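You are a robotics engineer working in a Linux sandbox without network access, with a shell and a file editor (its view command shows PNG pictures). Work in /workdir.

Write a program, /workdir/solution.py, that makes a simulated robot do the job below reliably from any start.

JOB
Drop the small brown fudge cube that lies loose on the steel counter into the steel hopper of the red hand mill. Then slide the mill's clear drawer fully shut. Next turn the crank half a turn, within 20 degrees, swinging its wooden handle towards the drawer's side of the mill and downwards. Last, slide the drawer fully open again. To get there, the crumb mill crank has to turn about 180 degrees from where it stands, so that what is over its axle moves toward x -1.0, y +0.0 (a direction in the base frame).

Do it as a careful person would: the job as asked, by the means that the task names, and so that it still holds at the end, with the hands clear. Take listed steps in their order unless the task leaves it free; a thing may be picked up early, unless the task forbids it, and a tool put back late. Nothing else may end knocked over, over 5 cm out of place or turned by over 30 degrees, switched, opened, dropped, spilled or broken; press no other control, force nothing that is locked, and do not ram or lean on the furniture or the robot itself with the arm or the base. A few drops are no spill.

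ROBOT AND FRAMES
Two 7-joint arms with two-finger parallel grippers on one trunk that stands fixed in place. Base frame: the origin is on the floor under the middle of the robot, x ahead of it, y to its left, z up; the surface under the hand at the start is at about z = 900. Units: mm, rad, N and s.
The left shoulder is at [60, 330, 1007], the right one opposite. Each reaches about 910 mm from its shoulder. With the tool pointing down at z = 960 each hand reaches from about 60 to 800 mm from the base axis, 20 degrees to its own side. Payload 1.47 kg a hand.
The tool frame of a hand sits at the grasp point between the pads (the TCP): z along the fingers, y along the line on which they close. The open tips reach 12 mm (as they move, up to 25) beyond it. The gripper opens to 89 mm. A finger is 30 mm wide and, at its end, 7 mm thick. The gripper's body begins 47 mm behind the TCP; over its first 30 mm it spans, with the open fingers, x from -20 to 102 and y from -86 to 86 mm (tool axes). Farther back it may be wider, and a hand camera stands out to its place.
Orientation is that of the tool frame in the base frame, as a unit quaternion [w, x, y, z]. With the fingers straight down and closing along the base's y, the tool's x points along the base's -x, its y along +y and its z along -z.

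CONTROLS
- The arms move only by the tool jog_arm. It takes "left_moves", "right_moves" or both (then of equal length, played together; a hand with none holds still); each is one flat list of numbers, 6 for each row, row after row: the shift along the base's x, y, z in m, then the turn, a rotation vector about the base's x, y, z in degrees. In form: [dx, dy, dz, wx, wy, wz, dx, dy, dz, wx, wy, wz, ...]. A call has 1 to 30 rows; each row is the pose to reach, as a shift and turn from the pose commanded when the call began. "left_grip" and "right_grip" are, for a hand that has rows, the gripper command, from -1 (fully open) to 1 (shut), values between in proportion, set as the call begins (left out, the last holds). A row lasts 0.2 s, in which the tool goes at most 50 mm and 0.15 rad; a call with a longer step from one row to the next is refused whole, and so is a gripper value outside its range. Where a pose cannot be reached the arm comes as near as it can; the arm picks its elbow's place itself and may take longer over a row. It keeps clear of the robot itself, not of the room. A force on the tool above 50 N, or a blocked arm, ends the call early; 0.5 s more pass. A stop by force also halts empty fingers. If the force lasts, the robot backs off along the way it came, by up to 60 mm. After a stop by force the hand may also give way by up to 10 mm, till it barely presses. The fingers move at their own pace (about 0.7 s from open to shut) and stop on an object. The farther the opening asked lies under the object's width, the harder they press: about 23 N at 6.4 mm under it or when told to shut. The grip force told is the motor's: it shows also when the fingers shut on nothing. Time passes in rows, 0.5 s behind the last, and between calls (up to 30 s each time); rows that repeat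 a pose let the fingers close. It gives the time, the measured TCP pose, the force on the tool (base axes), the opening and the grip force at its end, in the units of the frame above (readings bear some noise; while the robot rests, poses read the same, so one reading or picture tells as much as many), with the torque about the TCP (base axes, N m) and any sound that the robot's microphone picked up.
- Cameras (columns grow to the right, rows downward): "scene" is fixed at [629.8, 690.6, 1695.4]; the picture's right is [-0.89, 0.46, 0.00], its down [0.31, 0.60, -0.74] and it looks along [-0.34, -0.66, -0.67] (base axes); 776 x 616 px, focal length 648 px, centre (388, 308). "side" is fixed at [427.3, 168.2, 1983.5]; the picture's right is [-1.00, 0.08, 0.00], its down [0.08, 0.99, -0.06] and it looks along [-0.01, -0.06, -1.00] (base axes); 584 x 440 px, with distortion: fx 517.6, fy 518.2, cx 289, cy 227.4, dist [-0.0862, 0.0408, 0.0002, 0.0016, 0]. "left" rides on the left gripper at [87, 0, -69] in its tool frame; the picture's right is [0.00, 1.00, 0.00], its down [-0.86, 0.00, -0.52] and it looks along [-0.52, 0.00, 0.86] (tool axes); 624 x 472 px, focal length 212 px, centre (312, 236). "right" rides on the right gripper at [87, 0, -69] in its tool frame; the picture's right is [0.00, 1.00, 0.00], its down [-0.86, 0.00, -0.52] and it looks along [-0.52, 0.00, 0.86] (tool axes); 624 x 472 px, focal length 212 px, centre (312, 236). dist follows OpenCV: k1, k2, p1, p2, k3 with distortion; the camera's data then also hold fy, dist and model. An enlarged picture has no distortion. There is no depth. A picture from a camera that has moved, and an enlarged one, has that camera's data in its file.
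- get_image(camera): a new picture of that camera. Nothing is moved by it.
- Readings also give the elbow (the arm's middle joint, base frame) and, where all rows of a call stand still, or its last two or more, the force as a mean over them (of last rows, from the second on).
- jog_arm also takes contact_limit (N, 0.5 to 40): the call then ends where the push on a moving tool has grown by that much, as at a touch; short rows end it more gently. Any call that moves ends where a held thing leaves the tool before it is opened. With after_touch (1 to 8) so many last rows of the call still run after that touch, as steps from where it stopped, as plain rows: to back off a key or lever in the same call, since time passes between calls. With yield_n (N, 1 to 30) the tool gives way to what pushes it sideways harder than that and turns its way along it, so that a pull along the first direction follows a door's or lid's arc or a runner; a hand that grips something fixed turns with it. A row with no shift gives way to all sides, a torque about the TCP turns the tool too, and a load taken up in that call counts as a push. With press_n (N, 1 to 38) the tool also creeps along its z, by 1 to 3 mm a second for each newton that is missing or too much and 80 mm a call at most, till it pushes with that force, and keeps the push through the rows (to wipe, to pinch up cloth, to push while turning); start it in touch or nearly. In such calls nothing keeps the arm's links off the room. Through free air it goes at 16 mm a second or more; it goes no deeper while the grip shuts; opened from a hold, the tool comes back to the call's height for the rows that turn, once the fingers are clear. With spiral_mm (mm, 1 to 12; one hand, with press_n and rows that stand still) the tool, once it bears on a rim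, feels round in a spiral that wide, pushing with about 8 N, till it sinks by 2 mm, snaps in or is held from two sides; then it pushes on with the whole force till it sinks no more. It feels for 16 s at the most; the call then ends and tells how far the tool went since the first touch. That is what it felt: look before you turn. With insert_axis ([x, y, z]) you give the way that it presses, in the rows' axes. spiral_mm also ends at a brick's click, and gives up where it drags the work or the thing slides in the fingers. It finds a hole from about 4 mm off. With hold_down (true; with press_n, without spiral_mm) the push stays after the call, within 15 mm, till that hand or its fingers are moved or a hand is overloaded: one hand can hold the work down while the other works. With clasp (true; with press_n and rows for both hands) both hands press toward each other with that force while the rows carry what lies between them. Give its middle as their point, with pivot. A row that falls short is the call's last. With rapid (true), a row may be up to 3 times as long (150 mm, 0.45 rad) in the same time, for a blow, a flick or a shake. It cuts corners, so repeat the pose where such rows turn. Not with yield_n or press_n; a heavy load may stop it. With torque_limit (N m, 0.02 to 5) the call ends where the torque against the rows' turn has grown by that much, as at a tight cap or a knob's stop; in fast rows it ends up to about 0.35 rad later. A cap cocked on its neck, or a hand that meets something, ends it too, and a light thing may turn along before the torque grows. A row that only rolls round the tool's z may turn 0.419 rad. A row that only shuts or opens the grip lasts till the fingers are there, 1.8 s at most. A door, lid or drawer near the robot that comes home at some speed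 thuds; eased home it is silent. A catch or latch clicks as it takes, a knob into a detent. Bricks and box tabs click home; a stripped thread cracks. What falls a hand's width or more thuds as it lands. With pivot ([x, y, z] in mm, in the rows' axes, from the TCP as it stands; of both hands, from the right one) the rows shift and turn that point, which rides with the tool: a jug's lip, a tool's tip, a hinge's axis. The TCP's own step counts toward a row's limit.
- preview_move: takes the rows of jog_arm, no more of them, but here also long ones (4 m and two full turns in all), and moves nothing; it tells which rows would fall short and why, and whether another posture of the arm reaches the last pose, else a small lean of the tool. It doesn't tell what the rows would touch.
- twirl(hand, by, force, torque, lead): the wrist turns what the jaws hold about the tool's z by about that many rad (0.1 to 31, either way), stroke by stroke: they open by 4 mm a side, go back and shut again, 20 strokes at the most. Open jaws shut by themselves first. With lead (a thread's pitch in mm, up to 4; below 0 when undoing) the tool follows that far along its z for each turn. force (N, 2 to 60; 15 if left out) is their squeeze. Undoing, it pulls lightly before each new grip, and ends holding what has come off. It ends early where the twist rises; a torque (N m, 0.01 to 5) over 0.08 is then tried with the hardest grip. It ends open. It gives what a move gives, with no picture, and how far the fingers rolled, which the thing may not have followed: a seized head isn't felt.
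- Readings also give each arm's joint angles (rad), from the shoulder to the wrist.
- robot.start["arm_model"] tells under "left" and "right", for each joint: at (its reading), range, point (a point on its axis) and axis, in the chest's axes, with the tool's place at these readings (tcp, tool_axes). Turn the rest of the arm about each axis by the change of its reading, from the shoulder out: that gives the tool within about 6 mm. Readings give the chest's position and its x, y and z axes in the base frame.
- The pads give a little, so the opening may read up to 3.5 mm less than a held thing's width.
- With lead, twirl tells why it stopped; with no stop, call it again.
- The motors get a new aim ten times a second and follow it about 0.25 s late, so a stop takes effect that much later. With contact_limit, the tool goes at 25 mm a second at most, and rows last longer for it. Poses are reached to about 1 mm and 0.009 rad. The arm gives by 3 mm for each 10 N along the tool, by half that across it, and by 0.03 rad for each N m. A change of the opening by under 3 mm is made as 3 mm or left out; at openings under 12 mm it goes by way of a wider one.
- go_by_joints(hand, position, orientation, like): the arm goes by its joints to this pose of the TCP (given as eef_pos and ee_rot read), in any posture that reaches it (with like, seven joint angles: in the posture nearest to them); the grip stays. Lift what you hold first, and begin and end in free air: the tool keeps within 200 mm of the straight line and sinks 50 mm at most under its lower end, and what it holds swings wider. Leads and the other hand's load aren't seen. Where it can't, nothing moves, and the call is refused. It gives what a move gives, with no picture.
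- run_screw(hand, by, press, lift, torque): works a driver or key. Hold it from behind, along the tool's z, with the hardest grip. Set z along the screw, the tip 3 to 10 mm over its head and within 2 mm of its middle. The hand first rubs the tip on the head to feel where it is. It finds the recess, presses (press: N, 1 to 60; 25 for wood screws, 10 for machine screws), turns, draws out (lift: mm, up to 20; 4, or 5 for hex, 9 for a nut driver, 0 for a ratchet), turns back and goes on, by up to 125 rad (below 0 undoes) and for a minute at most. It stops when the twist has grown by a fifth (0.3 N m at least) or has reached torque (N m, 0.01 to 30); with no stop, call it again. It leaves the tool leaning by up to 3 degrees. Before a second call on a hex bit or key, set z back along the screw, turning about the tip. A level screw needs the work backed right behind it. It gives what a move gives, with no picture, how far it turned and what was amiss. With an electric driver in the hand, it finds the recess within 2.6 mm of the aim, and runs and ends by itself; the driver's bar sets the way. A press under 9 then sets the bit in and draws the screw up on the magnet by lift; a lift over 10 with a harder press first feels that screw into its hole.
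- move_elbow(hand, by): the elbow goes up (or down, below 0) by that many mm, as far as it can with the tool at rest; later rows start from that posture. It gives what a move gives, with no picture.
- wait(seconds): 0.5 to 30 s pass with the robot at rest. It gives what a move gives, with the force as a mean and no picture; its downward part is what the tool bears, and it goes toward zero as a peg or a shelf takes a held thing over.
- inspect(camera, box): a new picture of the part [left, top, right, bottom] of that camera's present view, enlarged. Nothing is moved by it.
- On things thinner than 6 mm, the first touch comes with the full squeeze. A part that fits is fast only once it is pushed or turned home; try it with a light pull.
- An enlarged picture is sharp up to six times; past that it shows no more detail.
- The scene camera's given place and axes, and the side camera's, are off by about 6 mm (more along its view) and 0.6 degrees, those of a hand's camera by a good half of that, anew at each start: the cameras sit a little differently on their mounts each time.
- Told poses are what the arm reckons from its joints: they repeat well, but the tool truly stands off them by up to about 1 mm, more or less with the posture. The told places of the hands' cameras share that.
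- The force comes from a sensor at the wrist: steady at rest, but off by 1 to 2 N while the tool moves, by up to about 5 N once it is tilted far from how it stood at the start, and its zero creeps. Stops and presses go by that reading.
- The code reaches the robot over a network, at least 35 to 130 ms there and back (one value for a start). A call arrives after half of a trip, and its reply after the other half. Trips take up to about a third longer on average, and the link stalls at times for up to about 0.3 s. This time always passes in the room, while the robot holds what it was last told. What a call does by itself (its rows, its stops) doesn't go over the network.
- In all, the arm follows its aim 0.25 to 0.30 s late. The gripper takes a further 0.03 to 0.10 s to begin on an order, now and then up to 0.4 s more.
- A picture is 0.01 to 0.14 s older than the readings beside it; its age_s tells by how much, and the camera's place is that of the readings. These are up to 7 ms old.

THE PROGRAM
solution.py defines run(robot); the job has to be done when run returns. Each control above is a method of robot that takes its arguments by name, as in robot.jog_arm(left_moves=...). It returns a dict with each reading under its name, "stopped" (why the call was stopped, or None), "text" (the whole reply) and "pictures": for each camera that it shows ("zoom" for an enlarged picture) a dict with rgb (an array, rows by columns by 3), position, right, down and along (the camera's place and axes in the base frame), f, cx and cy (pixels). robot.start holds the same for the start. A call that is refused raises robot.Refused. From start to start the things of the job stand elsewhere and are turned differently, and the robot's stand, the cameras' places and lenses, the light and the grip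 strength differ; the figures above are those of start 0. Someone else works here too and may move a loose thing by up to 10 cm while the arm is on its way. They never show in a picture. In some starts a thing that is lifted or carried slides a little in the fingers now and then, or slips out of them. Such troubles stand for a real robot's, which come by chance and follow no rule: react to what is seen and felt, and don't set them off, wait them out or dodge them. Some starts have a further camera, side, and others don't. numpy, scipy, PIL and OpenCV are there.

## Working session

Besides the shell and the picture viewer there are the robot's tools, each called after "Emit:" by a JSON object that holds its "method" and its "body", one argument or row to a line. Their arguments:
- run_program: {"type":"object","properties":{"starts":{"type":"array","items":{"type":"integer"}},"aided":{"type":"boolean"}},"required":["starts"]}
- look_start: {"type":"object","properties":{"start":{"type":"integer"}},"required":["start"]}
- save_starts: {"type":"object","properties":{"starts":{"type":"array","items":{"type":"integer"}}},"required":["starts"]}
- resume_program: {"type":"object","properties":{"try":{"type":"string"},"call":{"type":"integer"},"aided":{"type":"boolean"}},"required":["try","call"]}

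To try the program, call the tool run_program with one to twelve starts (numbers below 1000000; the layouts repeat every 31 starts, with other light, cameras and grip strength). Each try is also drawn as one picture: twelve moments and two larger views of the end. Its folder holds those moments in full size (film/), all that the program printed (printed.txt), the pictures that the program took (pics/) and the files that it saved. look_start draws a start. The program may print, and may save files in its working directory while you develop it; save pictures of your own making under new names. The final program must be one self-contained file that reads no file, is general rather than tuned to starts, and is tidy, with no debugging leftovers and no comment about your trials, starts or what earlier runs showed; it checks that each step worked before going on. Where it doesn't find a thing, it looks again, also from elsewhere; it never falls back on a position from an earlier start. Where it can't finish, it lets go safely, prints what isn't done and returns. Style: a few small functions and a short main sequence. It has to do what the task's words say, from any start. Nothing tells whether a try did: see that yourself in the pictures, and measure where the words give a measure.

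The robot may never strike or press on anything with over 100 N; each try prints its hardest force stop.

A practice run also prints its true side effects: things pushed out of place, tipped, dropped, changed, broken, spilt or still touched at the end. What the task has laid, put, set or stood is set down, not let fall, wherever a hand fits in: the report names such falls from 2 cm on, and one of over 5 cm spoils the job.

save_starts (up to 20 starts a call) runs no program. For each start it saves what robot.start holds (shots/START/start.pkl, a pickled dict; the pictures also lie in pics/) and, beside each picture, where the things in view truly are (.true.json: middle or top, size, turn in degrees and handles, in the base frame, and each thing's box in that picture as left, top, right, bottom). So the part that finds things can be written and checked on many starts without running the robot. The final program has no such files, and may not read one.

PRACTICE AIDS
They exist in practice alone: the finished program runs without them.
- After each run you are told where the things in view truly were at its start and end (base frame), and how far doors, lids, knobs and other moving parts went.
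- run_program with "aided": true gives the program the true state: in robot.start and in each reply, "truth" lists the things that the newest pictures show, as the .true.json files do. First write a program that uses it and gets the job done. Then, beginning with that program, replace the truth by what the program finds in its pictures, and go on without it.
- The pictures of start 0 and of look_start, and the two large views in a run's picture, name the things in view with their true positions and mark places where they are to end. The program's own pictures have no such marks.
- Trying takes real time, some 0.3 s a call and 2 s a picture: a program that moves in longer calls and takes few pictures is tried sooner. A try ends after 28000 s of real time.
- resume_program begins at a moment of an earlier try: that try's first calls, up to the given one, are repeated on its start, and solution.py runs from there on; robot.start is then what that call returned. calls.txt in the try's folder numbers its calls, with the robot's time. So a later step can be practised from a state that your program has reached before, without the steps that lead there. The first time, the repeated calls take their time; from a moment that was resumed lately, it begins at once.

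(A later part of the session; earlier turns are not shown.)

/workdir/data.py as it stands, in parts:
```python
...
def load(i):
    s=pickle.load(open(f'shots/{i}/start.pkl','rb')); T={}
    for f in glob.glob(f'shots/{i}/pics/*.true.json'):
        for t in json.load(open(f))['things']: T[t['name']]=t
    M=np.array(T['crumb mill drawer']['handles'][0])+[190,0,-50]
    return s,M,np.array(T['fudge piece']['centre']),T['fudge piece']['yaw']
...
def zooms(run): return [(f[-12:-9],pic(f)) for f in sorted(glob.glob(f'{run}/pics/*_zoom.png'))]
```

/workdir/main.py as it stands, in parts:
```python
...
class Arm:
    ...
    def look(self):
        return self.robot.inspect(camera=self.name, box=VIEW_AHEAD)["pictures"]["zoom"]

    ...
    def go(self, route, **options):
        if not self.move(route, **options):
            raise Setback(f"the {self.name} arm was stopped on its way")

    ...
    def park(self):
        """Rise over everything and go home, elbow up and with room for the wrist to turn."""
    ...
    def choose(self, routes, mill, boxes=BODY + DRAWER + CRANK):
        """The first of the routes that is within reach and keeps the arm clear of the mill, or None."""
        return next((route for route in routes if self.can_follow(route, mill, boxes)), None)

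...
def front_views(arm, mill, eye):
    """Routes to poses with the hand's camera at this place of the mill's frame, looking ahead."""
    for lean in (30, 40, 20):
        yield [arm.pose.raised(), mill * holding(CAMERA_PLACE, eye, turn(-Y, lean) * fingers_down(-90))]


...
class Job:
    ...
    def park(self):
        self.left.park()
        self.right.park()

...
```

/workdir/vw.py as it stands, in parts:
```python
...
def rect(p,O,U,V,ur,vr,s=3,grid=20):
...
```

```bash
cd /workdir && cat data.py vw.py t4.py t5.py && ls runs && cat runs/010_start0/printed.txt && cat runs/010_start0/calls.txt
```

```text
import pickle, json, glob, numpy as np
def load(i):
    s=pickle.load(open(f'shots/{i}/start.pkl','rb')); T={}
    for f in glob.glob(f'shots/{i}/pics/*.true.json'):
        for t in json.load(open(f))['things']: T[t['name']]=t
    M=np.array(T['crumb mill drawer']['handles'][0])+[190,0,-50]
    return s,M,np.array(T['fudge piece']['centre']),T['fudge piece']['yaw']
import cv2, os
def pic(path):
    d=json.load(open(path[:-4]+'.json')); p={k:(np.array(v) if isinstance(v,list) else v) for k,v in d.items()}
    p['rgb']=cv2.imread(path)[:,:,::-1].copy(); return p
def zooms(run): return [(f[-12:-9],pic(f)) for f in sorted(glob.glob(f'{run}/pics/*_zoom.png'))]
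import numpy as np, cv2
def proj(p,X):
    d=np.asarray(X,float)-p['position']; z=d@p['along']
    return np.stack([p['cx']+p['f']*(d@p['right'])/z, p['cy']+p['f']*(d@p['down'])/z],-1)
def rect(p,O,U,V,ur,vr,s=3,grid=20):
    u,v=np.meshgrid(np.arange(ur[0],ur[1],1/s),np.arange(vr[0],vr[1],1/s))
    X=np.asarray(O)+u[...,None]*np.asarray(U)+v[...,None]*np.asarray(V)
    q=proj(p,X).astype(np.float32)
    im=cv2.remap(p['rgb'][:,:,::-1].copy(),q[...,0],q[...,1],cv2.INTER_LINEAR)
    if grid:
        o=im.copy()
        for a in range(int(np.ceil(ur[0]/grid))*grid,int(ur[1]),grid):
            x=int((a-ur[0])*s); cv2.line(o,(x,0),(x,9999),(0,255,0),1); cv2.putText(im,str(a),(x-10,12),0,.38,(255,0,0),1);cv2.putText(o,str(a),(x-10,12),0,.38,(255,0,0),1)
        for a in range(int(np.ceil(vr[0]/grid))*grid,int(vr[1]),grid):
            y=int((a-vr[0])*s); cv2.line(o,(0,y),(9999,y),(0,255,0),1); cv2.putText(im,str(a),(0,y+4),0,.38,(255,0,0),1);cv2.putText(o,str(a),(0,y+4),0,.38,(255,0,0),1)
        im=cv2.addWeighted(im,.6,o,.4,0)
    return im
from data import *; import main as m; from vw import *
Z=zooms('runs/010_start0'); print([(n,p['position'].round().tolist()) for n,p in Z])
M=np.array([530,120,900.])
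o=[]
for k in (0,4):
    p=Z[k][1]; im=p['rgb'][:,:,::-1].copy()
    red=m.redness(p); per=p['f']/np.linalg.norm(M+m.SCREWS[0]-p['position'])
    disc=cv2.getStructuringElement(cv2.MORPH_ELLIPSE,(int(6*per)*2+1,)*2)
    sp=cv2.GaussianBlur(cv2.morphologyEx(red,cv2.MORPH_BLACKHAT,disc),(0,0),2.2*per)
    for q in m.project(p,M+m.SCREWS): cv2.circle(im,np.int32(q),2,(0,255,0),-1)
    o.append(np.hstack([im,cv2.cvtColor(np.uint8(np.clip(red*255,0,255)),cv2.COLOR_GRAY2BGR),cv2.cvtColor(np.uint8(np.clip(sp*600,0,255)),cv2.COLOR_GRAY2BGR)]))
cv2.imwrite('v/a.png',np.vstack(o))
from data import *; import main as m; from vw import *
np.set_printoptions(precision=1,suppress=True)
M=np.array([530,120,900.])
Z=zooms('runs/010_start0'); P=pickle.load(open('runs/003_start0/ex1.pkl','rb'))[1]
views=[Z[0][1],Z[4][1],Z[5][1],P[2][1],P[3][1],P[9][1],P[7][1]]
G=np.array([(-65,y,z) for y in(-61,61) for z in (100,145)],float)
from scipy.ndimage import center_of_mass
rays=[[] for _ in G]
for vi,p in enumerate(views[:6]):
    red=m.redness(p)
    for k,g in enumerate(G):
        q=m.project(p,M+g); per=p['f']/np.linalg.norm(M+g-p['position'])
        n,l,st,c=cv2.connectedComponentsWithStats(np.uint8(red<0.35),connectivity=4)
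        ok=[i for i in range(1,n) if 15*per**2<st[i,4]<110*per**2 and np.linalg.norm(c[i]-q)<9*per]
        if ok:
            i=min(ok,key=lambda i:np.linalg.norm(c[i]-q)); d=m.on_level(p,c[i],900)-p['position']; d/=np.linalg.norm(d)
            rays[k].append((p['position']-M,d)); print(vi,k,p['position']-M+d*(-66-(p['position']-M)[0])/d[0], (p['position']-M))
for r in rays:
    A=sum(np.eye(3)-np.outer(d,d) for o,d in r); b=sum((np.eye(3)-np.outer(d,d))@o for o,d in r); print(len(r),np.linalg.solve(A,b))
p=P[7][1]; print(p['position']-M)
X,Y,Zz=np.eye(3)
cv2.imwrite('v/a.png',np.hstack([rect(P[6][1],M+[0,0,155],Y,X,(-90,90),(-100,-40),4,10),rect(P[6][1],M+[0,0,8],Y,X,(-90,90),(-120,-60),4,10)]))
003_start0
004_start0
005_start0
006_start0
007_start0
008_start0
009_start0
010_start0
   l 0.0 [ 239.3  212.9 1330.1] F [0.0, 0.0, 0.0] w 88.8 0.0 q [ 0.93 -0.44 -0.16  1.29 -0.09  2.28 -2.42] 
   r 0.0 [ 315.2  -60.  1329.4] F [0.0, 0.0, 0.0] w 88.8 0.1 q [ 0.8   0.14  0.02  0.7  -0.    2.3  -2.32] 
   l 2.3 [ 300.3  329.9 1299.9] F [-0.1, -0.2, 0.1] w 88.8 0.1 q [ 0.03 -0.45 -0.01  1.44 -0.01  2.15 -1.56] 
   r 4.1 [ 300.  -330.5 1299.4] F [0.3, 0.0, -0.3] w 88.8 0.0 q [ 0.03 -0.45 -0.02  1.44 -0.01  2.15 -1.56] 
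   r 7.1 [ 304.1   68.8 1180.8] F [0.0, -0.4, 0.1] w 88.8 0.0 q [-0.14 -0.51  1.04  1.77  0.03  1.31 -0.67] 
screws (np.float32(0.25320107), array([542., 117., 900.,   0.]))
mill [ 5.342e+02  1.184e+02  9.088e+02 -4.000e-01]
cubes [(np.float64(0.67), [485.7, -251.7, 908.0], 8, 22), (np.float64(0.47), [485.1, -203.4, 908.0], 88, 22), (np.float64(0.46), [802.5, 70.4, 908.0], 36, 22), (np.float64(0.78), [358.4, 374.1, 911.0], 160, 16)]
cubes [(np.float64(0.65), [362.1, 364.8, 908.0], 72, 22)]
cubes [(np.float64(0.72), [355.7, 360.2, 911.0], 8, 16), (np.float64(0.53), [883.7, 199.8, 908.0], 0, 22), (np.float64(0.64), [946.8, 199.8, 908.0], 56, 22)]
   r 9.7 [ 299.9 -330.4 1299.8] F [0.4, 0.3, -0.2] w 88.8 0.2 q [ 0.02 -0.45 -0.01  1.44 -0.    2.15 -1.56] 
   l 11.4 [ 348.7  435.5 1192.6] F [0.0, -0.3, 0.5] w 88.8 0.0 q [-0.03 -0.49 -0.2   1.83 -0.1   1.79 -1.66] 
cubes [(np.float64(0.89), [362.3, 363.1, 908.0], 84, 22)]
grasp left [362.3 363.1 927. ] [-0.  0. -1.] [ 0.99 -0.1  -0.  ]
   l 15.7 [ 361.3  363.  1012.5] F [-0.1, -0.1, 0.1] w 37.7 0.0 q [-0.28 -0.61  0.14  2.45  0.08  1.3  -0.3 ] 
cubes [(np.float64(0.87), [365.3, 364.5, 911.0], 80, 16)]
   l 16.7 [365.  364.2 976.8] F [-0.2, -0.3, -0.2] w 37.7 0.0 q [-0.28 -0.58  0.14  2.53  0.08  1.19 -0.3 ] 
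   l 19.5 [365.1 364.8 927.3] F [-0.1, 0.0, 0.2] w 37.7 0.0 q [-0.29 -0.53  0.17  2.64  0.1   1.03 -0.31] 
   l 21.1 [365.  364.8 927.2] F [-0.1, 0.1, 0.1] w 21.1 5.3 q [-0.29 -0.53  0.17  2.64  0.1   1.03 -0.31] 
   l 22.7 [ 365.1  365.  1007.7] F [-0.2, -0.2, -0.3] w 21.1 5.6 q [-0.29 -0.6   0.14  2.45  0.08  1.28 -0.3 ] 
carry [ 534.2  118.4 1110. ] [-0.  0. -1.] [ 0.91 -0.41 -0.  ]
   l 27.0 [ 533.8  118.9 1195.2] F [0.1, 0.2, 0.0] w 21.1 5.3 q [ 0.13  0.31  0.42  1.   -0.13  1.85  0.07] 
   l 31.2 [ 534.1  118.7 1110. ] F [0.1, 0.0, -0.1] w 21.1 5.3 q [ 0.06  0.17  0.41  1.44 -0.07  1.55  0.04] 
   l 32.6 [ 534.1  118.6 1110.1] F [0.1, 0.1, 0.0] w 34.0 0.0 q [ 0.06  0.17  0.41  1.44 -0.07  1.55  0.04] 
   l 33.8 [ 533.7  118.3 1194.3] F [0.1, -0.1, -0.2] w 34.0 0.0 q [ 0.13  0.31  0.42  1.   -0.13  1.85  0.07] 
   l 37.3 [ 559.3  175.2 1191.2] F [0.5, 0.0, 0.4] w 34.0 0.0 q [-0.12  0.35  0.62  1.   -0.2   1.85 -1.58] 
   l 39.9 [ 301.5  329.6 1299.7] F [0.1, -0.2, 0.1] w 34.0 0.0 q [ 0.02 -0.44 -0.01  1.44 -0.    2.15 -1.56] 
   r 42.9 [ 318.1   73.4 1180. ] F [0.4, -0.3, 0.5] w 88.8 0.0 q [-0.16 -0.44  1.08  1.74 -0.03  1.31 -0.63] 
screws (np.float32(0.23254718), array([548.20246797, 102.41525127, 900.        ,  -8.        ]))
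mill [555.5  99.5 892.9  -9. ]
   r 45.1 [291.9 140.9 982.8] F [0.4, -0.6, -0.1] w 24.4 0.0 q [-0.51 -0.67  1.65  1.99 -0.02  0.92 -0.2 ] 
   r 47.7 [319.8 136.9 948.1] F [0.1, -0.1, 0.4] w 24.4 0.0 q [-0.62 -0.69  1.73  2.04  0.    0.8  -0.21] 
   r 51.9 [396.  125.6 948.9] F [-0.5, -0.1, 0.6] w 24.4 0.1 q [-0.84 -0.68  1.8   2.    0.    0.71 -0.32] stopped in row 18 (right hand): the force on the tool changed by as much as was asked; the
   r 53.6 [396.4 125.2 949.4] F [0.1, -0.2, 0.1] w 24.4 0.1 q [-0.84 -0.67  1.8   2.    0.    0.71 -0.32] stopped in row 5 (right hand): the force on the tool changed by as much as was asked; the 
drawer miss -28.1 True
   r 54.9 [391.5 124.9 948. ] F [0.0, -0.6, 0.4] w 24.4 0.0 q [-0.83 -0.67  1.79  2.01  0.    0.71 -0.31] 
   r 56.6 [ 347.2  131.9 1001.8] F [0.1, -0.3, 0.2] w 24.4 0.1 q [-0.63 -0.64  1.65  1.96 -0.04  0.88 -0.28] 
shut_drawer: the drawer did not meet its stop
   r 58.9 [ 190.8  156.  1190.1] F [0.0, -0.1, 0.2] w 24.4 0.0 q [-0.44 -0.53  1.62  1.4  -0.16  1.57 -0.2 ] 
   r 61.5 [ 299.4 -330.4 1299.9] F [0.2, 0.0, 0.1] w 24.4 0.1 q [ 0.02 -0.46 -0.01  1.44 -0.    2.15 -1.56] 
   r 64.6 [ 335.4   86.4 1180. ] F [0.1, -0.1, -0.6] w 24.4 0.0 q [-0.38 -0.26  1.39  1.58 -0.22  1.42 -0.38] 
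screws (np.float32(0.20894854), array([539.45168812, 115.48902778, 900.        ,   0.        ]))
mill [ 5.333e+02  1.180e+02  9.096e+02 -6.000e-01]
   r 66.9 [265.8 120.7 982.7] F [0.0, 0.0, 0.3] w 24.4 0.0 q [-0.23 -0.49  1.48  2.17 -0.24  0.83 -0.12] 
   r 69.3 [295.  121.  948.7] F [-0.2, -0.2, 0.2] w 24.4 0.0 q [-0.41 -0.5   1.62  2.2  -0.25  0.71 -0.12] 
   r 73.9 [391.4 120.2 948.7] F [-0.3, 0.2, 0.4] w 24.4 0.1 q [-0.81 -0.5   1.8   2.11 -0.24  0.58 -0.27] 
   r 76.0 [395.7 120.1 949.1] F [-0.4, -0.2, 0.3] w 24.4 0.1 q [-0.83 -0.5   1.81  2.1  -0.23  0.58 -0.28] stopped in row 7 (right hand): the force on the tool changed by as much as was asked; the 
drawer miss -4.6 True
   r 77.3 [390.9 119.1 947.2] F [0.0, -0.2, -0.4] w 24.4 0.1 q [-0.8  -0.5   1.79  2.12 -0.24  0.57 -0.27] 
   r 78.9 [ 345.7  119.4 1001.3] F [-0.1, -0.3, 0.1] w 24.4 0.0 q [-0.48 -0.44  1.55  2.1  -0.28  0.76 -0.24] 
   r 80.9 [ 317.2   73.3 1180.5] F [0.1, 0.0, 0.6] w 24.4 0.1 q [-0.05 -0.39  1.02  1.75 -0.1   1.29 -0.58] 
screws (np.float32(0.23149095), array([541.32512655, 116.00801696, 900.        ,   0.        ]))
mill [ 5.338e+02  1.181e+02  9.084e+02 -5.000e-01]
   r 83.3 [ 436.6  -87.7 1210.2] F [0.1, 0.5, 0.6] w 24.4 0.0 q [-0.   -0.46  0.53  1.9  -0.03  1.19 -1.03] 
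crank 0.81 0
   r 85.5 [ 553.4  -78.  1172.3] F [0.2, 0.0, -0.2] w 0.0 18.7 q [ 0.07 -0.02  0.17  1.69  0.69  1.2  -1.56] 
   r 89.5 [ 563.9  -26.8 1111.6] F [0.0, -0.1, -0.1] w 0.0 19.1 q [ 0.13  0.06  0.23  1.77  0.7   1.   -1.57] 
   r 96.1 [ 470.1  -26.6 1087.9] F [3.6, -0.1, 1.3] w 0.0 18.9 q [ 0.17 -0.24  0.25  2.14  0.81  0.91 -1.61] 
   r 102.7 [489.6 -25.2 993.8] F [-1.5, -0.1, 3.5] w 0.0 19.3 q [ 0.2  -0.08  0.25  2.23  0.94  0.72 -1.82] 
   r 105.2 [498.9 -26.7 987.2] F [-0.2, 0.3, 0.0] w 0.0 18.3 q [ 0.2  -0.04  0.25  2.21  0.93  0.71 -1.83] 
   r 106.4 [ 483.9  -97.2 1069.9] F [0.0, 0.1, -0.2] w 0.0 18.3 q [ 0.11 -0.25  0.13  2.19  0.82  1.   -1.77] 
   r 109.0 [ 437.2  -88.4 1210.4] F [0.0, 0.1, 0.2] w 0.0 18.7 q [-0.08 -0.48  0.58  1.9   0.    1.19 -1.05] 
crank 0.77 178
   r 111.2 [ 318.6   71.9 1180.1] F [0.3, -0.1, 0.6] w 0.0 18.9 q [-0.14 -0.43  1.06  1.74 -0.05  1.3  -0.61] 
screws (np.float32(0.22729723), array([547.84253901, 102.10224118, 900.        ,  -8.        ]))
mill [556.4  99.  891.3  -9. ]
   r 113.3 [422.4 120.4 988.4] F [-0.7, 0.3, 0.7] w 24.8 0.0 q [-0.91 -0.57  1.81  1.93 -0.12  0.77 -0.32] 
   r 114.5 [424.6 120.5 985.2] F [-0.8, -0.2, 2.1] w 24.8 0.0 q [-0.92 -0.57  1.82  1.93 -0.12  0.75 -0.32] stopped in row 3 (right hand): the force on the tool changed by as much as was asked; the 
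open_drawer: the right arm was stopped on its way
   r 116.7 [ 254.7  145.  1189.3] F [-0.4, 0.0, 0.0] w 24.8 0.1 q [-0.48 -0.51  1.55  1.47 -0.15  1.45 -0.3 ] 
   r 119.3 [ 300.3 -329.8 1299.7] F [-0.2, 0.4, 0.1] w 24.8 0.1 q [ 0.02 -0.45 -0.01  1.44  0.    2.15 -1.57] 
   r 122.4 [ 335.7   86.7 1180.6] F [0.0, -0.3, 0.2] w 24.8 0.0 q [-0.39 -0.28  1.38  1.58 -0.21  1.41 -0.38] 
screws (np.float32(0.20464204), array([538.42373361, 117.00740972, 900.        ,   0.        ]))
mill [ 5.326e+02  1.184e+02  9.093e+02 -6.000e-01]
   r 124.6 [396.2 119.9 988.9] F [-0.2, 0.3, 0.3] w 24.8 0.0 q [-0.76 -0.41  1.75  2.05 -0.32  0.69 -0.27] 
   r 127.2 [424.9 119.  955. ] F [-0.3, 0.5, 0.4] w 24.8 0.2 q [-0.96 -0.48  1.88  2.06 -0.26  0.57 -0.31] 
   r 131.4 [337.4 119.6 955.1] F [0.1, 0.0, 0.0] w 24.8 0.0 q [-0.56 -0.45  1.68  2.17 -0.32  0.67 -0.15] 
   r 135.2 [327.7 119.7 955.4] F [0.1, -0.2, 0.9] w 25.2 0.0 q [-0.52 -0.45  1.66  2.18 -0.32  0.68 -0.13] stopped in row 16 (right hand): the force on the tool changed by as much as was asked; the
drawer miss 1.4 True
   r 136.4 [332.5 120.2 953.2] F [-0.1, 0.1, 0.1] w 24.8 0.0 q [-0.55 -0.45  1.67  2.17 -0.31  0.67 -0.14] 
   r 138.1 [ 287.5  120.4 1006.9] F [0.2, 0.0, 0.5] w 24.8 0.1 q [-0.23 -0.43  1.44  2.13 -0.3   0.86 -0.13] 
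   r 139.9 [ 134.6  122.2 1190. ] F [0.3, 0.0, 0.6] w 24.8 0.1 q [ 0.04 -0.51  1.3   1.61 -0.19  1.51 -0.21] 
   r 142.2 [ 300.2 -330.8 1299.7] F [-0.2, 0.4, 0.0] w 24.8 0.1 q [ 0.02 -0.45 -0.01  1.44 -0.01  2.15 -1.56] 
Done.
1 2.3 s go_by_joints
2 4.1 s go_by_joints
3 7.1 s jog_arm
4 7.2 s inspect
5 9.7 s go_by_joints
6 11.4 s jog_arm
7 11.5 s inspect
8 15.7 s jog_arm
9 15.8 s inspect
10 16.7 s jog_arm
11 19.5 s jog_arm
12 21.1 s jog_arm
13 22.7 s jog_arm
14 27.0 s jog_arm
15 31.2 s jog_arm
16 32.6 s jog_arm
17 33.8 s jog_arm
18 37.3 s jog_arm
19 37.4 s inspect
20 39.9 s go_by_joints
21 42.9 s jog_arm
22 43.0 s inspect
23 45.1 s jog_arm
24 47.7 s jog_arm
25 51.9 s jog_arm
26 53.6 s jog_arm
27 54.9 s jog_arm
28 56.6 s jog_arm
29 58.9 s jog_arm
30 61.5 s go_by_joints
31 64.6 s jog_arm
32 64.7 s inspect
33 66.9 s jog_arm
34 69.3 s jog_arm
35 73.9 s jog_arm
36 76.0 s jog_arm
37 77.3 s jog_arm
38 78.9 s jog_arm
39 80.9 s jog_arm
40 81.0 s inspect
41 83.3 s jog_arm
42 83.4 s inspect
43 85.5 s jog_arm
44 89.5 s jog_arm
45 96.1 s jog_arm
46 102.7 s jog_arm
47 105.2 s jog_arm
48 106.4 s jog_arm
49 109.0 s jog_arm
50 109.0 s inspect
51 111.2 s jog_arm
52 111.3 s inspect
53 113.3 s jog_arm
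54 114.5 s jog_arm
55 116.7 s jog_arm
56 119.3 s go_by_joints
57 122.4 s jog_arm
58 122.5 s inspect
59 124.6 s jog_arm
60 127.2 s jog_arm
61 131.4 s jog_arm
62 135.2 s jog_arm
63 136.4 s jog_arm
64 138.1 s jog_arm
65 139.9 s jog_arm
66 142.2 s go_by_joints
```

```bash
cd /workdir && python t4.py && ls runs/010_start0 runs/010_start0/pics | head -50
```

```text
[('005', [267.0, 155.0, 1241.0]), ('008', [362.0, 351.0, 1261.0]), ('011', [448.0, 354.0, 1081.0]), ('024', [524.0, 97.0, 1261.0]), ('028', [283.0, 160.0, 1241.0]), ('042', [313.0, 177.0, 1241.0]), ('052', [281.0, 158.0, 1241.0]), ('054', [401.0, -3.0, 1271.0]), ('066', [402.0, -2.0, 1270.0]), ('068', [282.0, 159.0, 1240.0]), ('075', [314.0, 177.0, 1241.0])]
runs/010_start0:
calls.txt
film
film.png
pics
printed.txt
solution.py

runs/010_start0/pics:
000_left.json
000_left.png
000_right.json
000_right.png
000_scene.json
000_scene.png
000_side.json
000_side.png
005_zoom.json
005_zoom.png
008_zoom.json
008_zoom.png
011_zoom.json
011_zoom.png
024_zoom.json
024_zoom.png
028_zoom.json
028_zoom.png
042_zoom.json
042_zoom.png
052_zoom.json
052_zoom.png
054_zoom.json
054_zoom.png
066_zoom.json
066_zoom.png
068_zoom.json
068_zoom.png
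075_zoom.json
075_zoom.png
```

View /workdir/v/a.png

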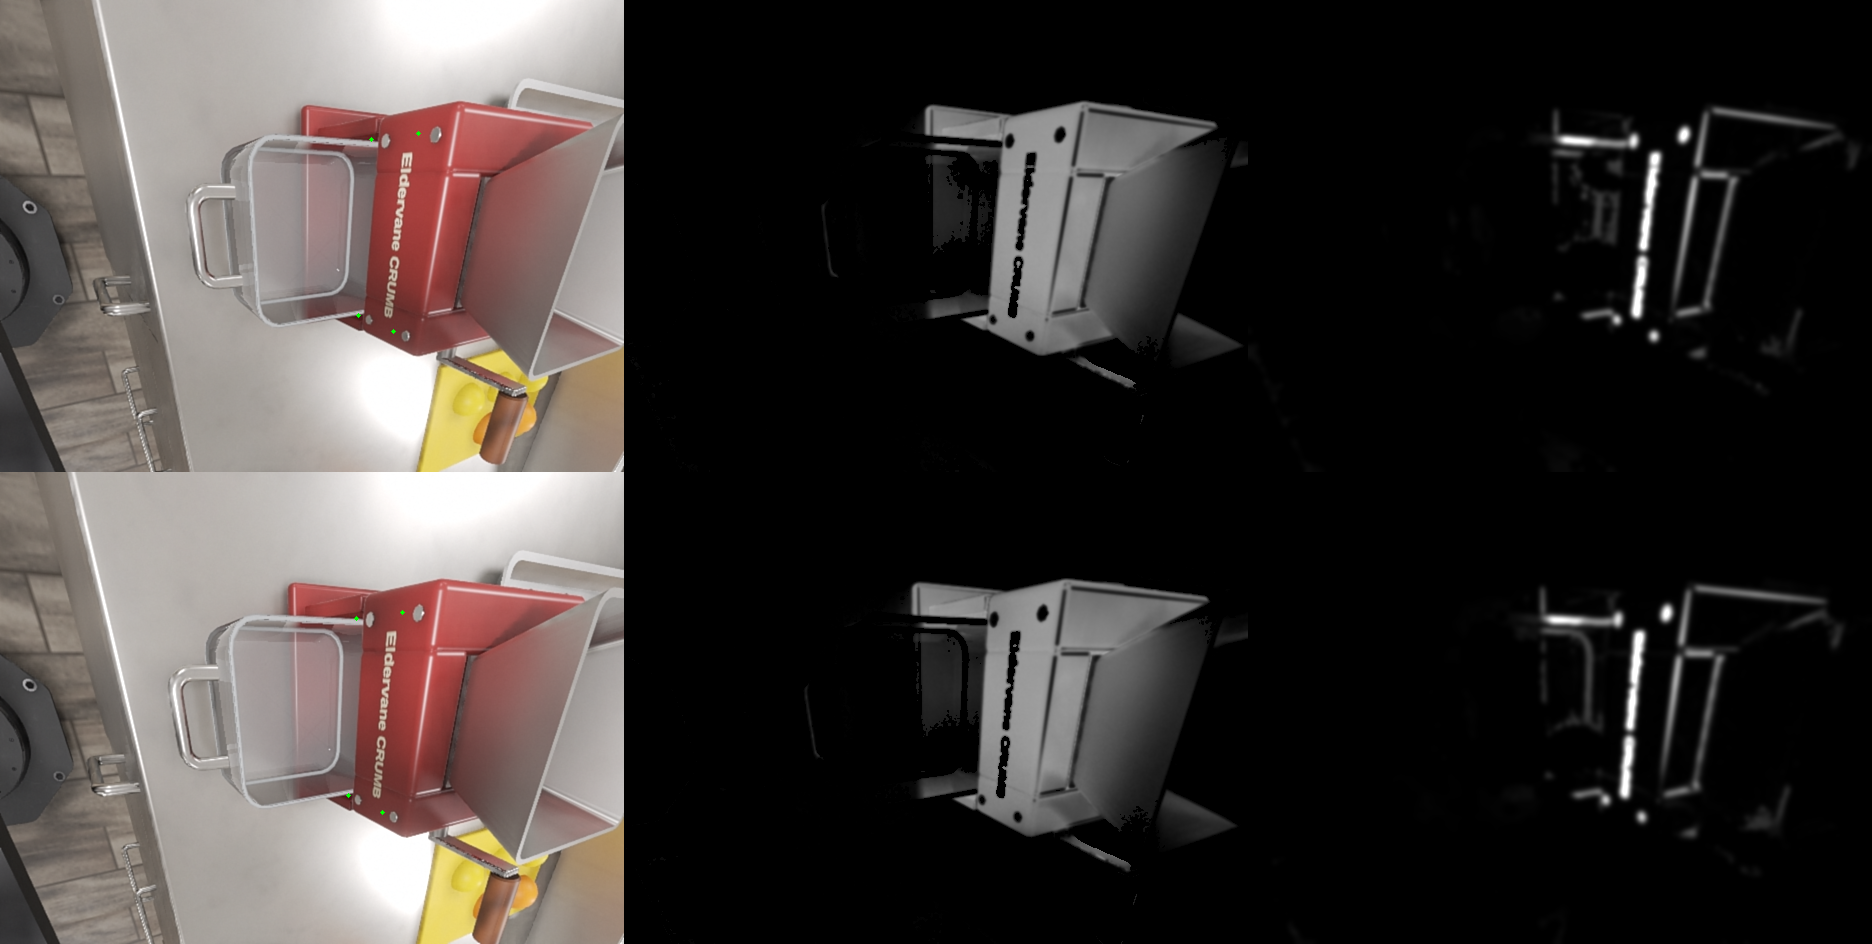

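```bash
cd /workdir && grep -v '# DEV' main.py > solution.py && cat >> solution.py <<'E'


def run(robot):
    job = Job(robot)
    job.park()
    arm = job.right
    print(job.mill.p)
    for eye in ((-250, 40, 340), (-290, 0, 370), (-230, 90, 360), (-280, 30, 300), (-130, -120, 370)):
        route = arm.choose(front_views(arm, job.mill, eye), job.mill)
        print(eye, route is not None)
        if route:
            arm.go(route)
            arm.look()
    job.park()
E
```

```text
(no output)
```

Emit:
{"method": "run_program", "body": {
  "starts": [1,2,3,4,5,7,8,9,10,12,14,16]
}}

```text
start 1: the program ran to its end; ended at 16 s after 13 calls; force stops 0; side effects: none; picture: runs/011_start1/film.png
truly, at the start (base frame, mm): fudge piece middle [386.0, 200.0, 908.0], turned -116.0 degrees; crumb mill hopper top [580.0, 20.0, 1065.0], turned -90.0 degrees; crumb mill drawer middle [476.0, 20.0, 939.0], slid to 90.0 (shut 0.0, open 90.0); crumb mill crank middle [580.0, 6.0, 1036.0], turned to 0.0 degrees (shut 0.0, open 360.0); crumb mill middle [580.0, 20.0, 1017.0], turned -90.0 degrees
truly, at the end (base frame, mm): fudge piece middle [386.0, 200.0, 908.0], turned -116.0 degrees; crumb mill hopper top [580.0, 20.0, 1065.0], turned -90.0 degrees; crumb mill drawer middle [476.0, 20.0, 939.0], slid to 90.0 (shut 0.0, open 90.0); crumb mill crank middle [580.0, 6.0, 1036.0], turned to 0.0 degrees (shut 0.0, open 360.0); juice beaker middle [478.0, -350.0, 937.0], turned 180.0 degrees; induction plate heat dial middle [539.0, 340.0, 937.0], turned to 210.0 degrees (shut 210.0, open 0.0)
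truly, parts that move: crumb mill drawer slides from 0 (shut) to 90 (open) mm: 90 at the start, 90 to 90 on the way, 90 at the end; crumb mill crank turns from 0 (shut) to 360 (open) degrees: 0 at the start, 0 to 0 on the way, 0 at the end; induction plate heat dial turns from 210 (shut) to 0 (open) degrees: 210 at the start, 210 to 210 on the way, 210 at the end; citrus press lever turns from 80 (shut) to 0 (open) degrees: 80 at the start, 80 to 80 on the way, 80 at the end
[580.  30. 900.]
(-250, 40, 340) True
(-290, 0, 370) True
(-230, 90, 360) True
(-280, 30, 300) True
(-130, -120, 370) True

start 2: the program ran to its end; ended at 15 s after 13 calls; force stops 0; side effects: none; picture: runs/011_start2/film.png
truly, at the start (base frame, mm): fudge piece middle [507.0, 70.0, 908.0], turned 50.0 degrees; crumb mill hopper top [480.0, -80.0, 1065.0], turned -90.0 degrees; crumb mill drawer middle [376.0, -80.0, 939.0], slid to 90.0 (shut 0.0, open 90.0); crumb mill crank middle [480.0, -94.0, 1036.0], turned to 0.0 degrees (shut 0.0, open 360.0); crumb mill middle [480.0, -80.0, 1017.0], turned -90.0 degrees; induction plate heat dial middle [439.0, 240.0, 937.0], turned to 210.0 degrees (shut 210.0, open 0.0)
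truly, at the end (base frame, mm): fudge piece middle [507.0, 70.0, 908.0], turned 50.0 degrees; crumb mill hopper top [480.0, -80.0, 1065.0], turned -90.0 degrees; crumb mill drawer middle [376.0, -80.0, 939.0], slid to 90.0 (shut 0.0, open 90.0); crumb mill crank middle [480.0, -94.0, 1036.0], turned to 0.0 degrees (shut 0.0, open 360.0); juice beaker middle [378.0, -450.0, 937.0], turned 180.0 degrees; induction plate heat dial middle [439.0, 240.0, 937.0], turned to 210.0 degrees (shut 210.0, open 0.0); crumb mill middle [480.0, -80.0, 1017.0], turned -90.0 degrees; citrus press lever middle [615.0, -640.0, 1280.0], turned to 80.0 degrees (shut 80.0, open 0.0)
truly, parts that move: crumb mill drawer slides from 0 (shut) to 90 (open) mm: 90 at the start, 90 to 90 on the way, 90 at the end; crumb mill crank turns from 0 (shut) to 360 (open) degrees: 0 at the start, 0 to 0 on the way, 0 at the end; induction plate heat dial turns from 210 (shut) to 0 (open) degrees: 210 at the start, 210 to 210 on the way, 210 at the end; citrus press lever turns from 80 (shut) to 0 (open) degrees: 80 at the start, 80 to 80 on the way, 80 at the end
[480. -75. 900.]
(-250, 40, 340) True
(-290, 0, 370) True
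(-230, 90, 360) True
(-280, 30, 300) True
(-130, -120, 370) True

start 3: the program ran to its end; ended at 16 s after 13 calls; force stops 0; side effects: none; picture: runs/011_start3/film.png
truly, at the start (base frame, mm): fudge piece middle [376.0, 173.0, 908.0], turned -34.0 degrees; crumb mill hopper top [530.0, 70.0, 1065.0], turned -90.0 degrees; crumb mill drawer middle [426.0, 70.0, 939.0], slid to 90.0 (shut 0.0, open 90.0); crumb mill crank middle [530.0, 56.0, 1036.0], turned to 0.0 degrees (shut 0.0, open 360.0); crumb mill middle [530.0, 70.0, 1017.0], turned -90.0 degrees
truly, at the end (base frame, mm): fudge piece middle [376.0, 173.0, 908.0], turned -34.0 degrees; crumb mill hopper top [530.0, 70.0, 1065.0], turned -90.0 degrees; crumb mill drawer middle [426.0, 70.0, 939.0], slid to 90.0 (shut 0.0, open 90.0); crumb mill crank middle [530.0, 56.0, 1036.0], turned to 0.0 degrees (shut 0.0, open 360.0); juice beaker middle [428.0, -300.0, 937.0], turned 180.0 degrees; citrus press lever middle [665.0, -490.0, 1280.0], turned to 80.0 degrees (shut 80.0, open 0.0); induction plate heat dial middle [489.0, 390.0, 937.0], turned to 210.0 degrees (shut 210.0, open 0.0)
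truly, parts that move: crumb mill drawer slides from 0 (shut) to 90 (open) mm: 90 at the start, 90 to 90 on the way, 90 at the end; crumb mill crank turns from 0 (shut) to 360 (open) degrees: 0 at the start, 0 to 0 on the way, 0 at the end; induction plate heat dial turns from 210 (shut) to 0 (open) degrees: 210 at the start, 210 to 210 on the way, 210 at the end; citrus press lever turns from 80 (shut) to 0 (open) degrees: 80 at the start, 80 to 80 on the way, 80 at the end
[530.  75. 900.]
(-250, 40, 340) True
(-290, 0, 370) True
(-230, 90, 360) True
(-280, 30, 300) True
(-130, -120, 370) True

start 4: the program ran to its end; ended at 20 s after 13 calls; force stops 0; side effects: none; picture: runs/011_start4/film.png
truly, at the start (base frame, mm): fudge piece middle [492.0, 460.0, 908.0], turned 126.0 degrees; crumb mill hopper top [580.0, 120.0, 1065.0], turned -90.0 degrees; crumb mill drawer middle [476.0, 120.0, 939.0], slid to 90.0 (shut 0.0, open 90.0); crumb mill crank middle [580.0, 107.0, 1036.0], turned to 0.0 degrees (shut 0.0, open 360.0); juice beaker middle [478.0, -250.0, 937.0], turned -180.0 degrees; citrus press lever middle [715.0, -440.0, 1280.0], turned to 80.0 degrees (shut 80.0, open 0.0)
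truly, at the end (base frame, mm): fudge piece middle [492.0, 460.0, 908.0], turned 126.0 degrees; crumb mill hopper top [580.0, 120.0, 1065.0], turned -90.0 degrees; crumb mill drawer middle [476.0, 120.0, 939.0], slid to 90.0 (shut 0.0, open 90.0); crumb mill crank middle [580.0, 107.0, 1036.0], turned to 0.0 degrees (shut 0.0, open 360.0); juice beaker middle [478.0, -250.0, 937.0], turned -180.0 degrees; citrus press lever middle [715.0, -440.0, 1280.0], turned to 80.0 degrees (shut 80.0, open 0.0); induction plate heat dial middle [539.0, 440.0, 937.0], turned to 210.0 degrees (shut 210.0, open 0.0)
truly, parts that move: crumb mill drawer slides from 0 (shut) to 90 (open) mm: 90 at the start, 90 to 90 on the way, 90 at the end; crumb mill crank turns from 0 (shut) to 360 (open) degrees: 0 at the start, 0 to 0 on the way, 0 at the end; citrus press lever turns from 80 (shut) to 0 (open) degrees: 80 at the start, 80 to 80 on the way, 80 at the end; induction plate heat dial turns from 210 (shut) to 0 (open) degrees: 210 at the start, 210 to 210 on the way, 210 at the end
[580.         126.66666667 900.        ]
(-250, 40, 340) True
(-290, 0, 370) True
(-230, 90, 360) True
(-280, 30, 300) True
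(-130, -120, 370) True

start 5: the program ran to its end; ended at 17 s after 13 calls; force stops 0; side effects: none; picture: runs/011_start5/film.png
truly, at the start (base frame, mm): fudge piece middle [726.0, 283.0, 908.0], turned -24.0 degrees; crumb mill drawer middle [476.0, 120.0, 939.0], slid to 90.0 (shut 0.0, open 90.0); crumb mill crank middle [580.0, 106.0, 1036.0], turned to 0.0 degrees (shut 0.0, open 360.0)
truly, at the end (base frame, mm): fudge piece middle [726.0, 283.0, 908.0], turned -24.0 degrees; crumb mill drawer middle [476.0, 120.0, 939.0], slid to 90.0 (shut 0.0, open 90.0); crumb mill crank middle [580.0, 106.0, 1036.0], turned to 0.0 degrees (shut 0.0, open 360.0); juice beaker middle [478.0, -250.0, 937.0], turned 180.0 degrees; citrus press lever middle [715.0, -440.0, 1280.0], turned to 80.0 degrees (shut 80.0, open 0.0); induction plate heat dial middle [539.0, 440.0, 937.0], turned to 210.0 degrees (shut 210.0, open 0.0)
truly, parts that move: crumb mill drawer slides from 0 (shut) to 90 (open) mm: 90 at the start, 90 to 90 on the way, 90 at the end; crumb mill crank turns from 0 (shut) to 360 (open) degrees: 0 at the start, 0 to 0 on the way, 0 at the end; induction plate heat dial turns from 210 (shut) to 0 (open) degrees: 210 at the start, 210 to 210 on the way, 210 at the end; citrus press lever turns from 80 (shut) to 0 (open) degrees: 80 at the start, 80 to 80 on the way, 80 at the end
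[586.66666667 123.33333333 900.        ]
(-250, 40, 340) True
(-290, 0, 370) True
(-230, 90, 360) True
(-280, 30, 300) True
(-130, -120, 370) True

start 7: the program ran to its end; ended at 15 s after 13 calls; force stops 0; side effects: none; picture: runs/011_start7/film.png
truly, at the start (base frame, mm): fudge piece middle [735.0, -100.0, 908.0], turned 87.0 degrees; crumb mill hopper top [730.0, -230.0, 1065.0], turned -90.0 degrees; crumb mill drawer middle [626.0, -230.0, 939.0], slid to 90.0 (shut 0.0, open 90.0); crumb mill crank middle [730.0, -244.0, 1036.0], turned to 0.0 degrees (shut 0.0, open 360.0)
truly, at the end (base frame, mm): fudge piece middle [735.0, -100.0, 908.0], turned 87.0 degrees; crumb mill drawer middle [626.0, -230.0, 939.0], slid to 90.0 (shut 0.0, open 90.0); crumb mill crank middle [730.0, -244.0, 1036.0], turned to 0.0 degrees (shut 0.0, open 360.0)
truly, parts that move: crumb mill drawer slides from 0 (shut) to 90 (open) mm: 90 at the start, 90 to 90 on the way, 90 at the end; crumb mill crank turns from 0 (shut) to 360 (open) degrees: 0 at the start, 0 to 0 on the way, 0 at the end; induction plate heat dial turns from 210 (shut) to 0 (open) degrees: 210 at the start, 210 to 210 on the way, 210 at the end; citrus press lever turns from 80 (shut) to 0 (open) degrees: 80 at the start, 80 to 80 on the way, 80 at the end
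[ 730. -220.  900.]
(-250, 40, 340) True
(-290, 0, 370) True
(-230, 90, 360) True
(-280, 30, 300) True
(-130, -120, 370) True

start 8: the program ran to its end; ended at 17 s after 13 calls; force stops 0; side effects: none; picture: runs/011_start8/film.png
truly, at the start (base frame, mm): fudge piece middle [438.0, 277.0, 908.0], turned -72.0 degrees; crumb mill hopper top [580.0, 120.0, 1065.0], turned -90.0 degrees; crumb mill drawer middle [476.0, 120.0, 939.0], slid to 90.0 (shut 0.0, open 90.0); crumb mill crank middle [580.0, 107.0, 1036.0], turned to 0.0 degrees (shut 0.0, open 360.0)
truly, at the end (base frame, mm): fudge piece middle [438.0, 277.0, 908.0], turned -72.0 degrees; crumb mill hopper top [580.0, 120.0, 1065.0], turned -90.0 degrees; crumb mill drawer middle [476.0, 120.0, 939.0], slid to 90.0 (shut 0.0, open 90.0); crumb mill crank middle [580.0, 107.0, 1036.0], turned to 0.0 degrees (shut 0.0, open 360.0); juice beaker middle [478.0, -250.0, 937.0], turned -180.0 degrees; citrus press lever middle [715.0, -440.0, 1280.0], turned to 80.0 degrees (shut 80.0, open 0.0); induction plate heat dial middle [539.0, 440.0, 937.0], turned to 210.0 degrees (shut 210.0, open 0.0)
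truly, parts that move: crumb mill drawer slides from 0 (shut) to 90 (open) mm: 90 at the start, 90 to 90 on the way, 90 at the end; crumb mill crank turns from 0 (shut) to 360 (open) degrees: 0 at the start, 0 to 0 on the way, 0 at the end; induction plate heat dial turns from 210 (shut) to 0 (open) degrees: 210 at the start, 210 to 210 on the way, 210 at the end; citrus press lever turns from 80 (shut) to 0 (open) degrees: 80 at the start, 80 to 80 on the way, 80 at the end
[580. 120. 900.]
(-250, 40, 340) True
(-290, 0, 370) True
(-230, 90, 360) True
(-280, 30, 300) True
(-130, -120, 370) True

start 9: the program ran to its end; ended at 16 s after 13 calls; force stops 0; side effects: none; picture: runs/011_start9/film.png
truly, at the start (base frame, mm): fudge piece middle [411.0, 168.0, 908.0], turned -156.0 degrees; crumb mill hopper top [530.0, 70.0, 1065.0], turned -90.0 degrees; crumb mill drawer middle [426.0, 70.0, 939.0], slid to 90.0 (shut 0.0, open 90.0); crumb mill crank middle [530.0, 56.0, 1036.0], turned to 0.0 degrees (shut 0.0, open 360.0); crumb mill middle [530.0, 70.0, 1017.0], turned -90.0 degrees
truly, at the end (base frame, mm): fudge piece middle [411.0, 168.0, 908.0], turned -156.0 degrees; crumb mill hopper top [530.0, 70.0, 1065.0], turned -90.0 degrees; crumb mill drawer middle [426.0, 70.0, 939.0], slid to 90.0 (shut 0.0, open 90.0); crumb mill crank middle [530.0, 56.0, 1036.0], turned to 0.0 degrees (shut 0.0, open 360.0); juice beaker middle [428.0, -300.0, 937.0], turned 180.0 degrees; citrus press lever middle [665.0, -490.0, 1280.0], turned to 80.0 degrees (shut 80.0, open 0.0); induction plate heat dial middle [489.0, 390.0, 937.0], turned to 210.0 degrees (shut 210.0, open 0.0)
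truly, parts that move: crumb mill drawer slides from 0 (shut) to 90 (open) mm: 90 at the start, 90 to 90 on the way, 90 at the end; crumb mill crank turns from 0 (shut) to 360 (open) degrees: 0 at the start, 0 to 0 on the way, 0 at the end; induction plate heat dial turns from 210 (shut) to 0 (open) degrees: 210 at the start, 210 to 210 on the way, 210 at the end; citrus press lever turns from 80 (shut) to 0 (open) degrees: 80 at the start, 80 to 80 on the way, 80 at the end
[526.66666667  90.         900.        ]
(-250, 40, 340) True
(-290, 0, 370) True
(-230, 90, 360) True
(-280, 30, 300) True
(-130, -120, 370) True

start 10: the program ran to its end; ended at 17 s after 13 calls; force stops 0; side effects: none; picture: runs/011_start10/film.png
truly, at the start (base frame, mm): fudge piece middle [495.0, 504.0, 908.0], turned 117.0 degrees; crumb mill hopper top [580.0, 120.0, 1065.0], turned -90.0 degrees; crumb mill drawer middle [476.0, 120.0, 939.0], slid to 90.0 (shut 0.0, open 90.0); crumb mill crank middle [580.0, 107.0, 1036.0], turned to 0.0 degrees (shut 0.0, open 360.0)
truly, at the end (base frame, mm): fudge piece middle [495.0, 504.0, 908.0], turned 117.0 degrees; crumb mill hopper top [580.0, 120.0, 1065.0], turned -90.0 degrees; crumb mill drawer middle [476.0, 120.0, 939.0], slid to 90.0 (shut 0.0, open 90.0); crumb mill crank middle [580.0, 107.0, 1036.0], turned to 0.0 degrees (shut 0.0, open 360.0); juice beaker middle [478.0, -250.0, 937.0], turned -180.0 degrees; citrus press lever middle [715.0, -440.0, 1280.0], turned to 80.0 degrees (shut 80.0, open 0.0); induction plate heat dial middle [539.0, 440.0, 937.0], turned to 210.0 degrees (shut 210.0, open 0.0)
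truly, parts that move: crumb mill drawer slides from 0 (shut) to 90 (open) mm: 90 at the start, 90 to 90 on the way, 90 at the end; crumb mill crank turns from 0 (shut) to 360 (open) degrees: 0 at the start, 0 to 0 on the way, 0 at the end; induction plate heat dial turns from 210 (shut) to 0 (open) degrees: 210 at the start, 210 to 210 on the way, 210 at the end; citrus press lever turns from 80 (shut) to 0 (open) degrees: 80 at the start, 80 to 80 on the way, 80 at the end
[570. 110. 900.]
(-250, 40, 340) True
(-290, 0, 370) True
(-230, 90, 360) True
(-280, 30, 300) True
(-130, -120, 370) True

start 12: the program ran to its end; ended at 16 s after 13 calls; force stops 0; side effects: none; picture: runs/011_start12/film.png
truly, at the start (base frame, mm): fudge piece middle [584.0, 161.0, 908.0], turned -51.0 degrees; crumb mill hopper top [580.0, 20.0, 1065.0], turned -90.0 degrees; crumb mill drawer middle [476.0, 20.0, 939.0], slid to 90.0 (shut 0.0, open 90.0); crumb mill crank middle [580.0, 6.0, 1036.0], turned to 0.0 degrees (shut 0.0, open 360.0)
truly, at the end (base frame, mm): fudge piece middle [584.0, 161.0, 908.0], turned -51.0 degrees; crumb mill hopper top [580.0, 20.0, 1065.0], turned -90.0 degrees; crumb mill drawer middle [476.0, 20.0, 939.0], slid to 90.0 (shut 0.0, open 90.0); crumb mill crank middle [580.0, 6.0, 1036.0], turned to 0.0 degrees (shut 0.0, open 360.0); juice beaker middle [478.0, -350.0, 937.0], turned 180.0 degrees; induction plate heat dial middle [539.0, 340.0, 937.0], turned to 210.0 degrees (shut 210.0, open 0.0)
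truly, parts that move: crumb mill drawer slides from 0 (shut) to 90 (open) mm: 90 at the start, 90 to 90 on the way, 90 at the end; crumb mill crank turns from 0 (shut) to 360 (open) degrees: 0 at the start, 0 to 0 on the way, 0 at the end; induction plate heat dial turns from 210 (shut) to 0 (open) degrees: 210 at the start, 210 to 210 on the way, 210 at the end; citrus press lever turns from 80 (shut) to 0 (open) degrees: 80 at the start, 80 to 80 on the way, 80 at the end
[570.  15. 900.]
(-250, 40, 340) True
(-290, 0, 370) True
(-230, 90, 360) True
(-280, 30, 300) True
(-130, -120, 370) True

start 14: the program ran to its end; ended at 15 s after 13 calls; force stops 0; side effects: none; picture: runs/011_start14/film.png
truly, at the start (base frame, mm): fudge piece middle [503.0, 228.0, 908.0], turned -107.0 degrees; crumb mill hopper top [530.0, 20.0, 1065.0], turned -90.0 degrees; crumb mill drawer middle [426.0, 20.0, 939.0], slid to 90.0 (shut 0.0, open 90.0); crumb mill crank middle [530.0, 6.0, 1036.0], turned to 0.0 degrees (shut 0.0, open 360.0); crumb mill middle [530.0, 20.0, 1017.0], turned -90.0 degrees
truly, at the end (base frame, mm): fudge piece middle [503.0, 228.0, 908.0], turned -107.0 degrees; crumb mill hopper top [530.0, 20.0, 1065.0], turned -90.0 degrees; crumb mill drawer middle [426.0, 20.0, 939.0], slid to 90.0 (shut 0.0, open 90.0); crumb mill crank middle [530.0, 6.0, 1036.0], turned to 0.0 degrees (shut 0.0, open 360.0); juice beaker middle [428.0, -350.0, 937.0], turned 180.0 degrees; induction plate heat dial middle [489.0, 340.0, 937.0], turned to 210.0 degrees (shut 210.0, open 0.0); citrus press lever middle [665.0, -540.0, 1280.0], turned to 80.0 degrees (shut 80.0, open 0.0)
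truly, parts that move: crumb mill drawer slides from 0 (shut) to 90 (open) mm: 90 at the start, 90 to 90 on the way, 90 at the end; crumb mill crank turns from 0 (shut) to 360 (open) degrees: 0 at the start, 0 to 0 on the way, 0 at the end; induction plate heat dial turns from 210 (shut) to 0 (open) degrees: 210 at the start, 210 to 210 on the way, 210 at the end; citrus press lever turns from 80 (shut) to 0 (open) degrees: 80 at the start, 80 to 80 on the way, 80 at the end
[520.  20. 900.]
(-250, 40, 340) True
(-290, 0, 370) True
(-230, 90, 360) True
(-280, 30, 300) True
(-130, -120, 370) True

start 16: the program ran to its end; ended at 15 s after 13 calls; force stops 0; side effects: none; picture: runs/011_start16/film.png
truly, at the start (base frame, mm): fudge piece middle [619.0, 243.0, 908.0], turned -142.0 degrees; crumb mill drawer middle [476.0, 20.0, 939.0], slid to 90.0 (shut 0.0, open 90.0); crumb mill crank middle [580.0, 6.0, 1036.0], turned to 0.0 degrees (shut 0.0, open 360.0); crumb mill middle [580.0, 20.0, 1017.0], turned -90.0 degrees
truly, at the end (base frame, mm): fudge piece middle [619.0, 243.0, 908.0], turned -142.0 degrees; crumb mill drawer middle [476.0, 20.0, 939.0], slid to 90.0 (shut 0.0, open 90.0); crumb mill crank middle [580.0, 6.0, 1036.0], turned to 0.0 degrees (shut 0.0, open 360.0); juice beaker middle [478.0, -350.0, 937.0], turned 180.0 degrees; induction plate heat dial middle [539.0, 340.0, 937.0], turned to 210.0 degrees (shut 210.0, open 0.0)
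truly, parts that move: crumb mill drawer slides from 0 (shut) to 90 (open) mm: 90 at the start, 90 to 90 on the way, 90 at the end; crumb mill crank turns from 0 (shut) to 360 (open) degrees: 0 at the start, 0 to 0 on the way, 0 at the end; induction plate heat dial turns from 210 (shut) to 0 (open) degrees: 210 at the start, 210 to 210 on the way, 210 at the end; citrus press lever turns from 80 (shut) to 0 (open) degrees: 80 at the start, 80 to 80 on the way, 80 at the end
[580.  20. 900.]
(-250, 40, 340) True
(-290, 0, 370) True
(-230, 90, 360) True
(-280, 30, 300) True
(-130, -120, 370) True
```

```bash
cd /workdir && cat > t6.py <<'E'
from data import *; import main as m; from vw import *
S=[1,2,3,4,5,7,8,9,10,12,14,16]
X,Y,Z=np.eye(3)
rows=[]
for s in S:
    M=load(s)[1]; V=zooms(f'runs/011_start{s}')
    r=[rect(V[k][1],M+[-66,0,0],-Y,-Z,(-90,90),(-170,-60),2,0) for k in (0,1,2,3)]
    for im in r:
        for y in(-61,61):
            for z in (100,145): cv2.circle(im,(int((y+90)*2),int((170-z)*2)),1,(0,255,0),-1)
    rows.append(np.hstack(r))
cv2.imwrite('v/a.png',np.vstack(rows[:6])); cv2.imwrite('v/b.png',np.vstack(rows[6:]))
E
python t6.py
```

```text
(no output)
```

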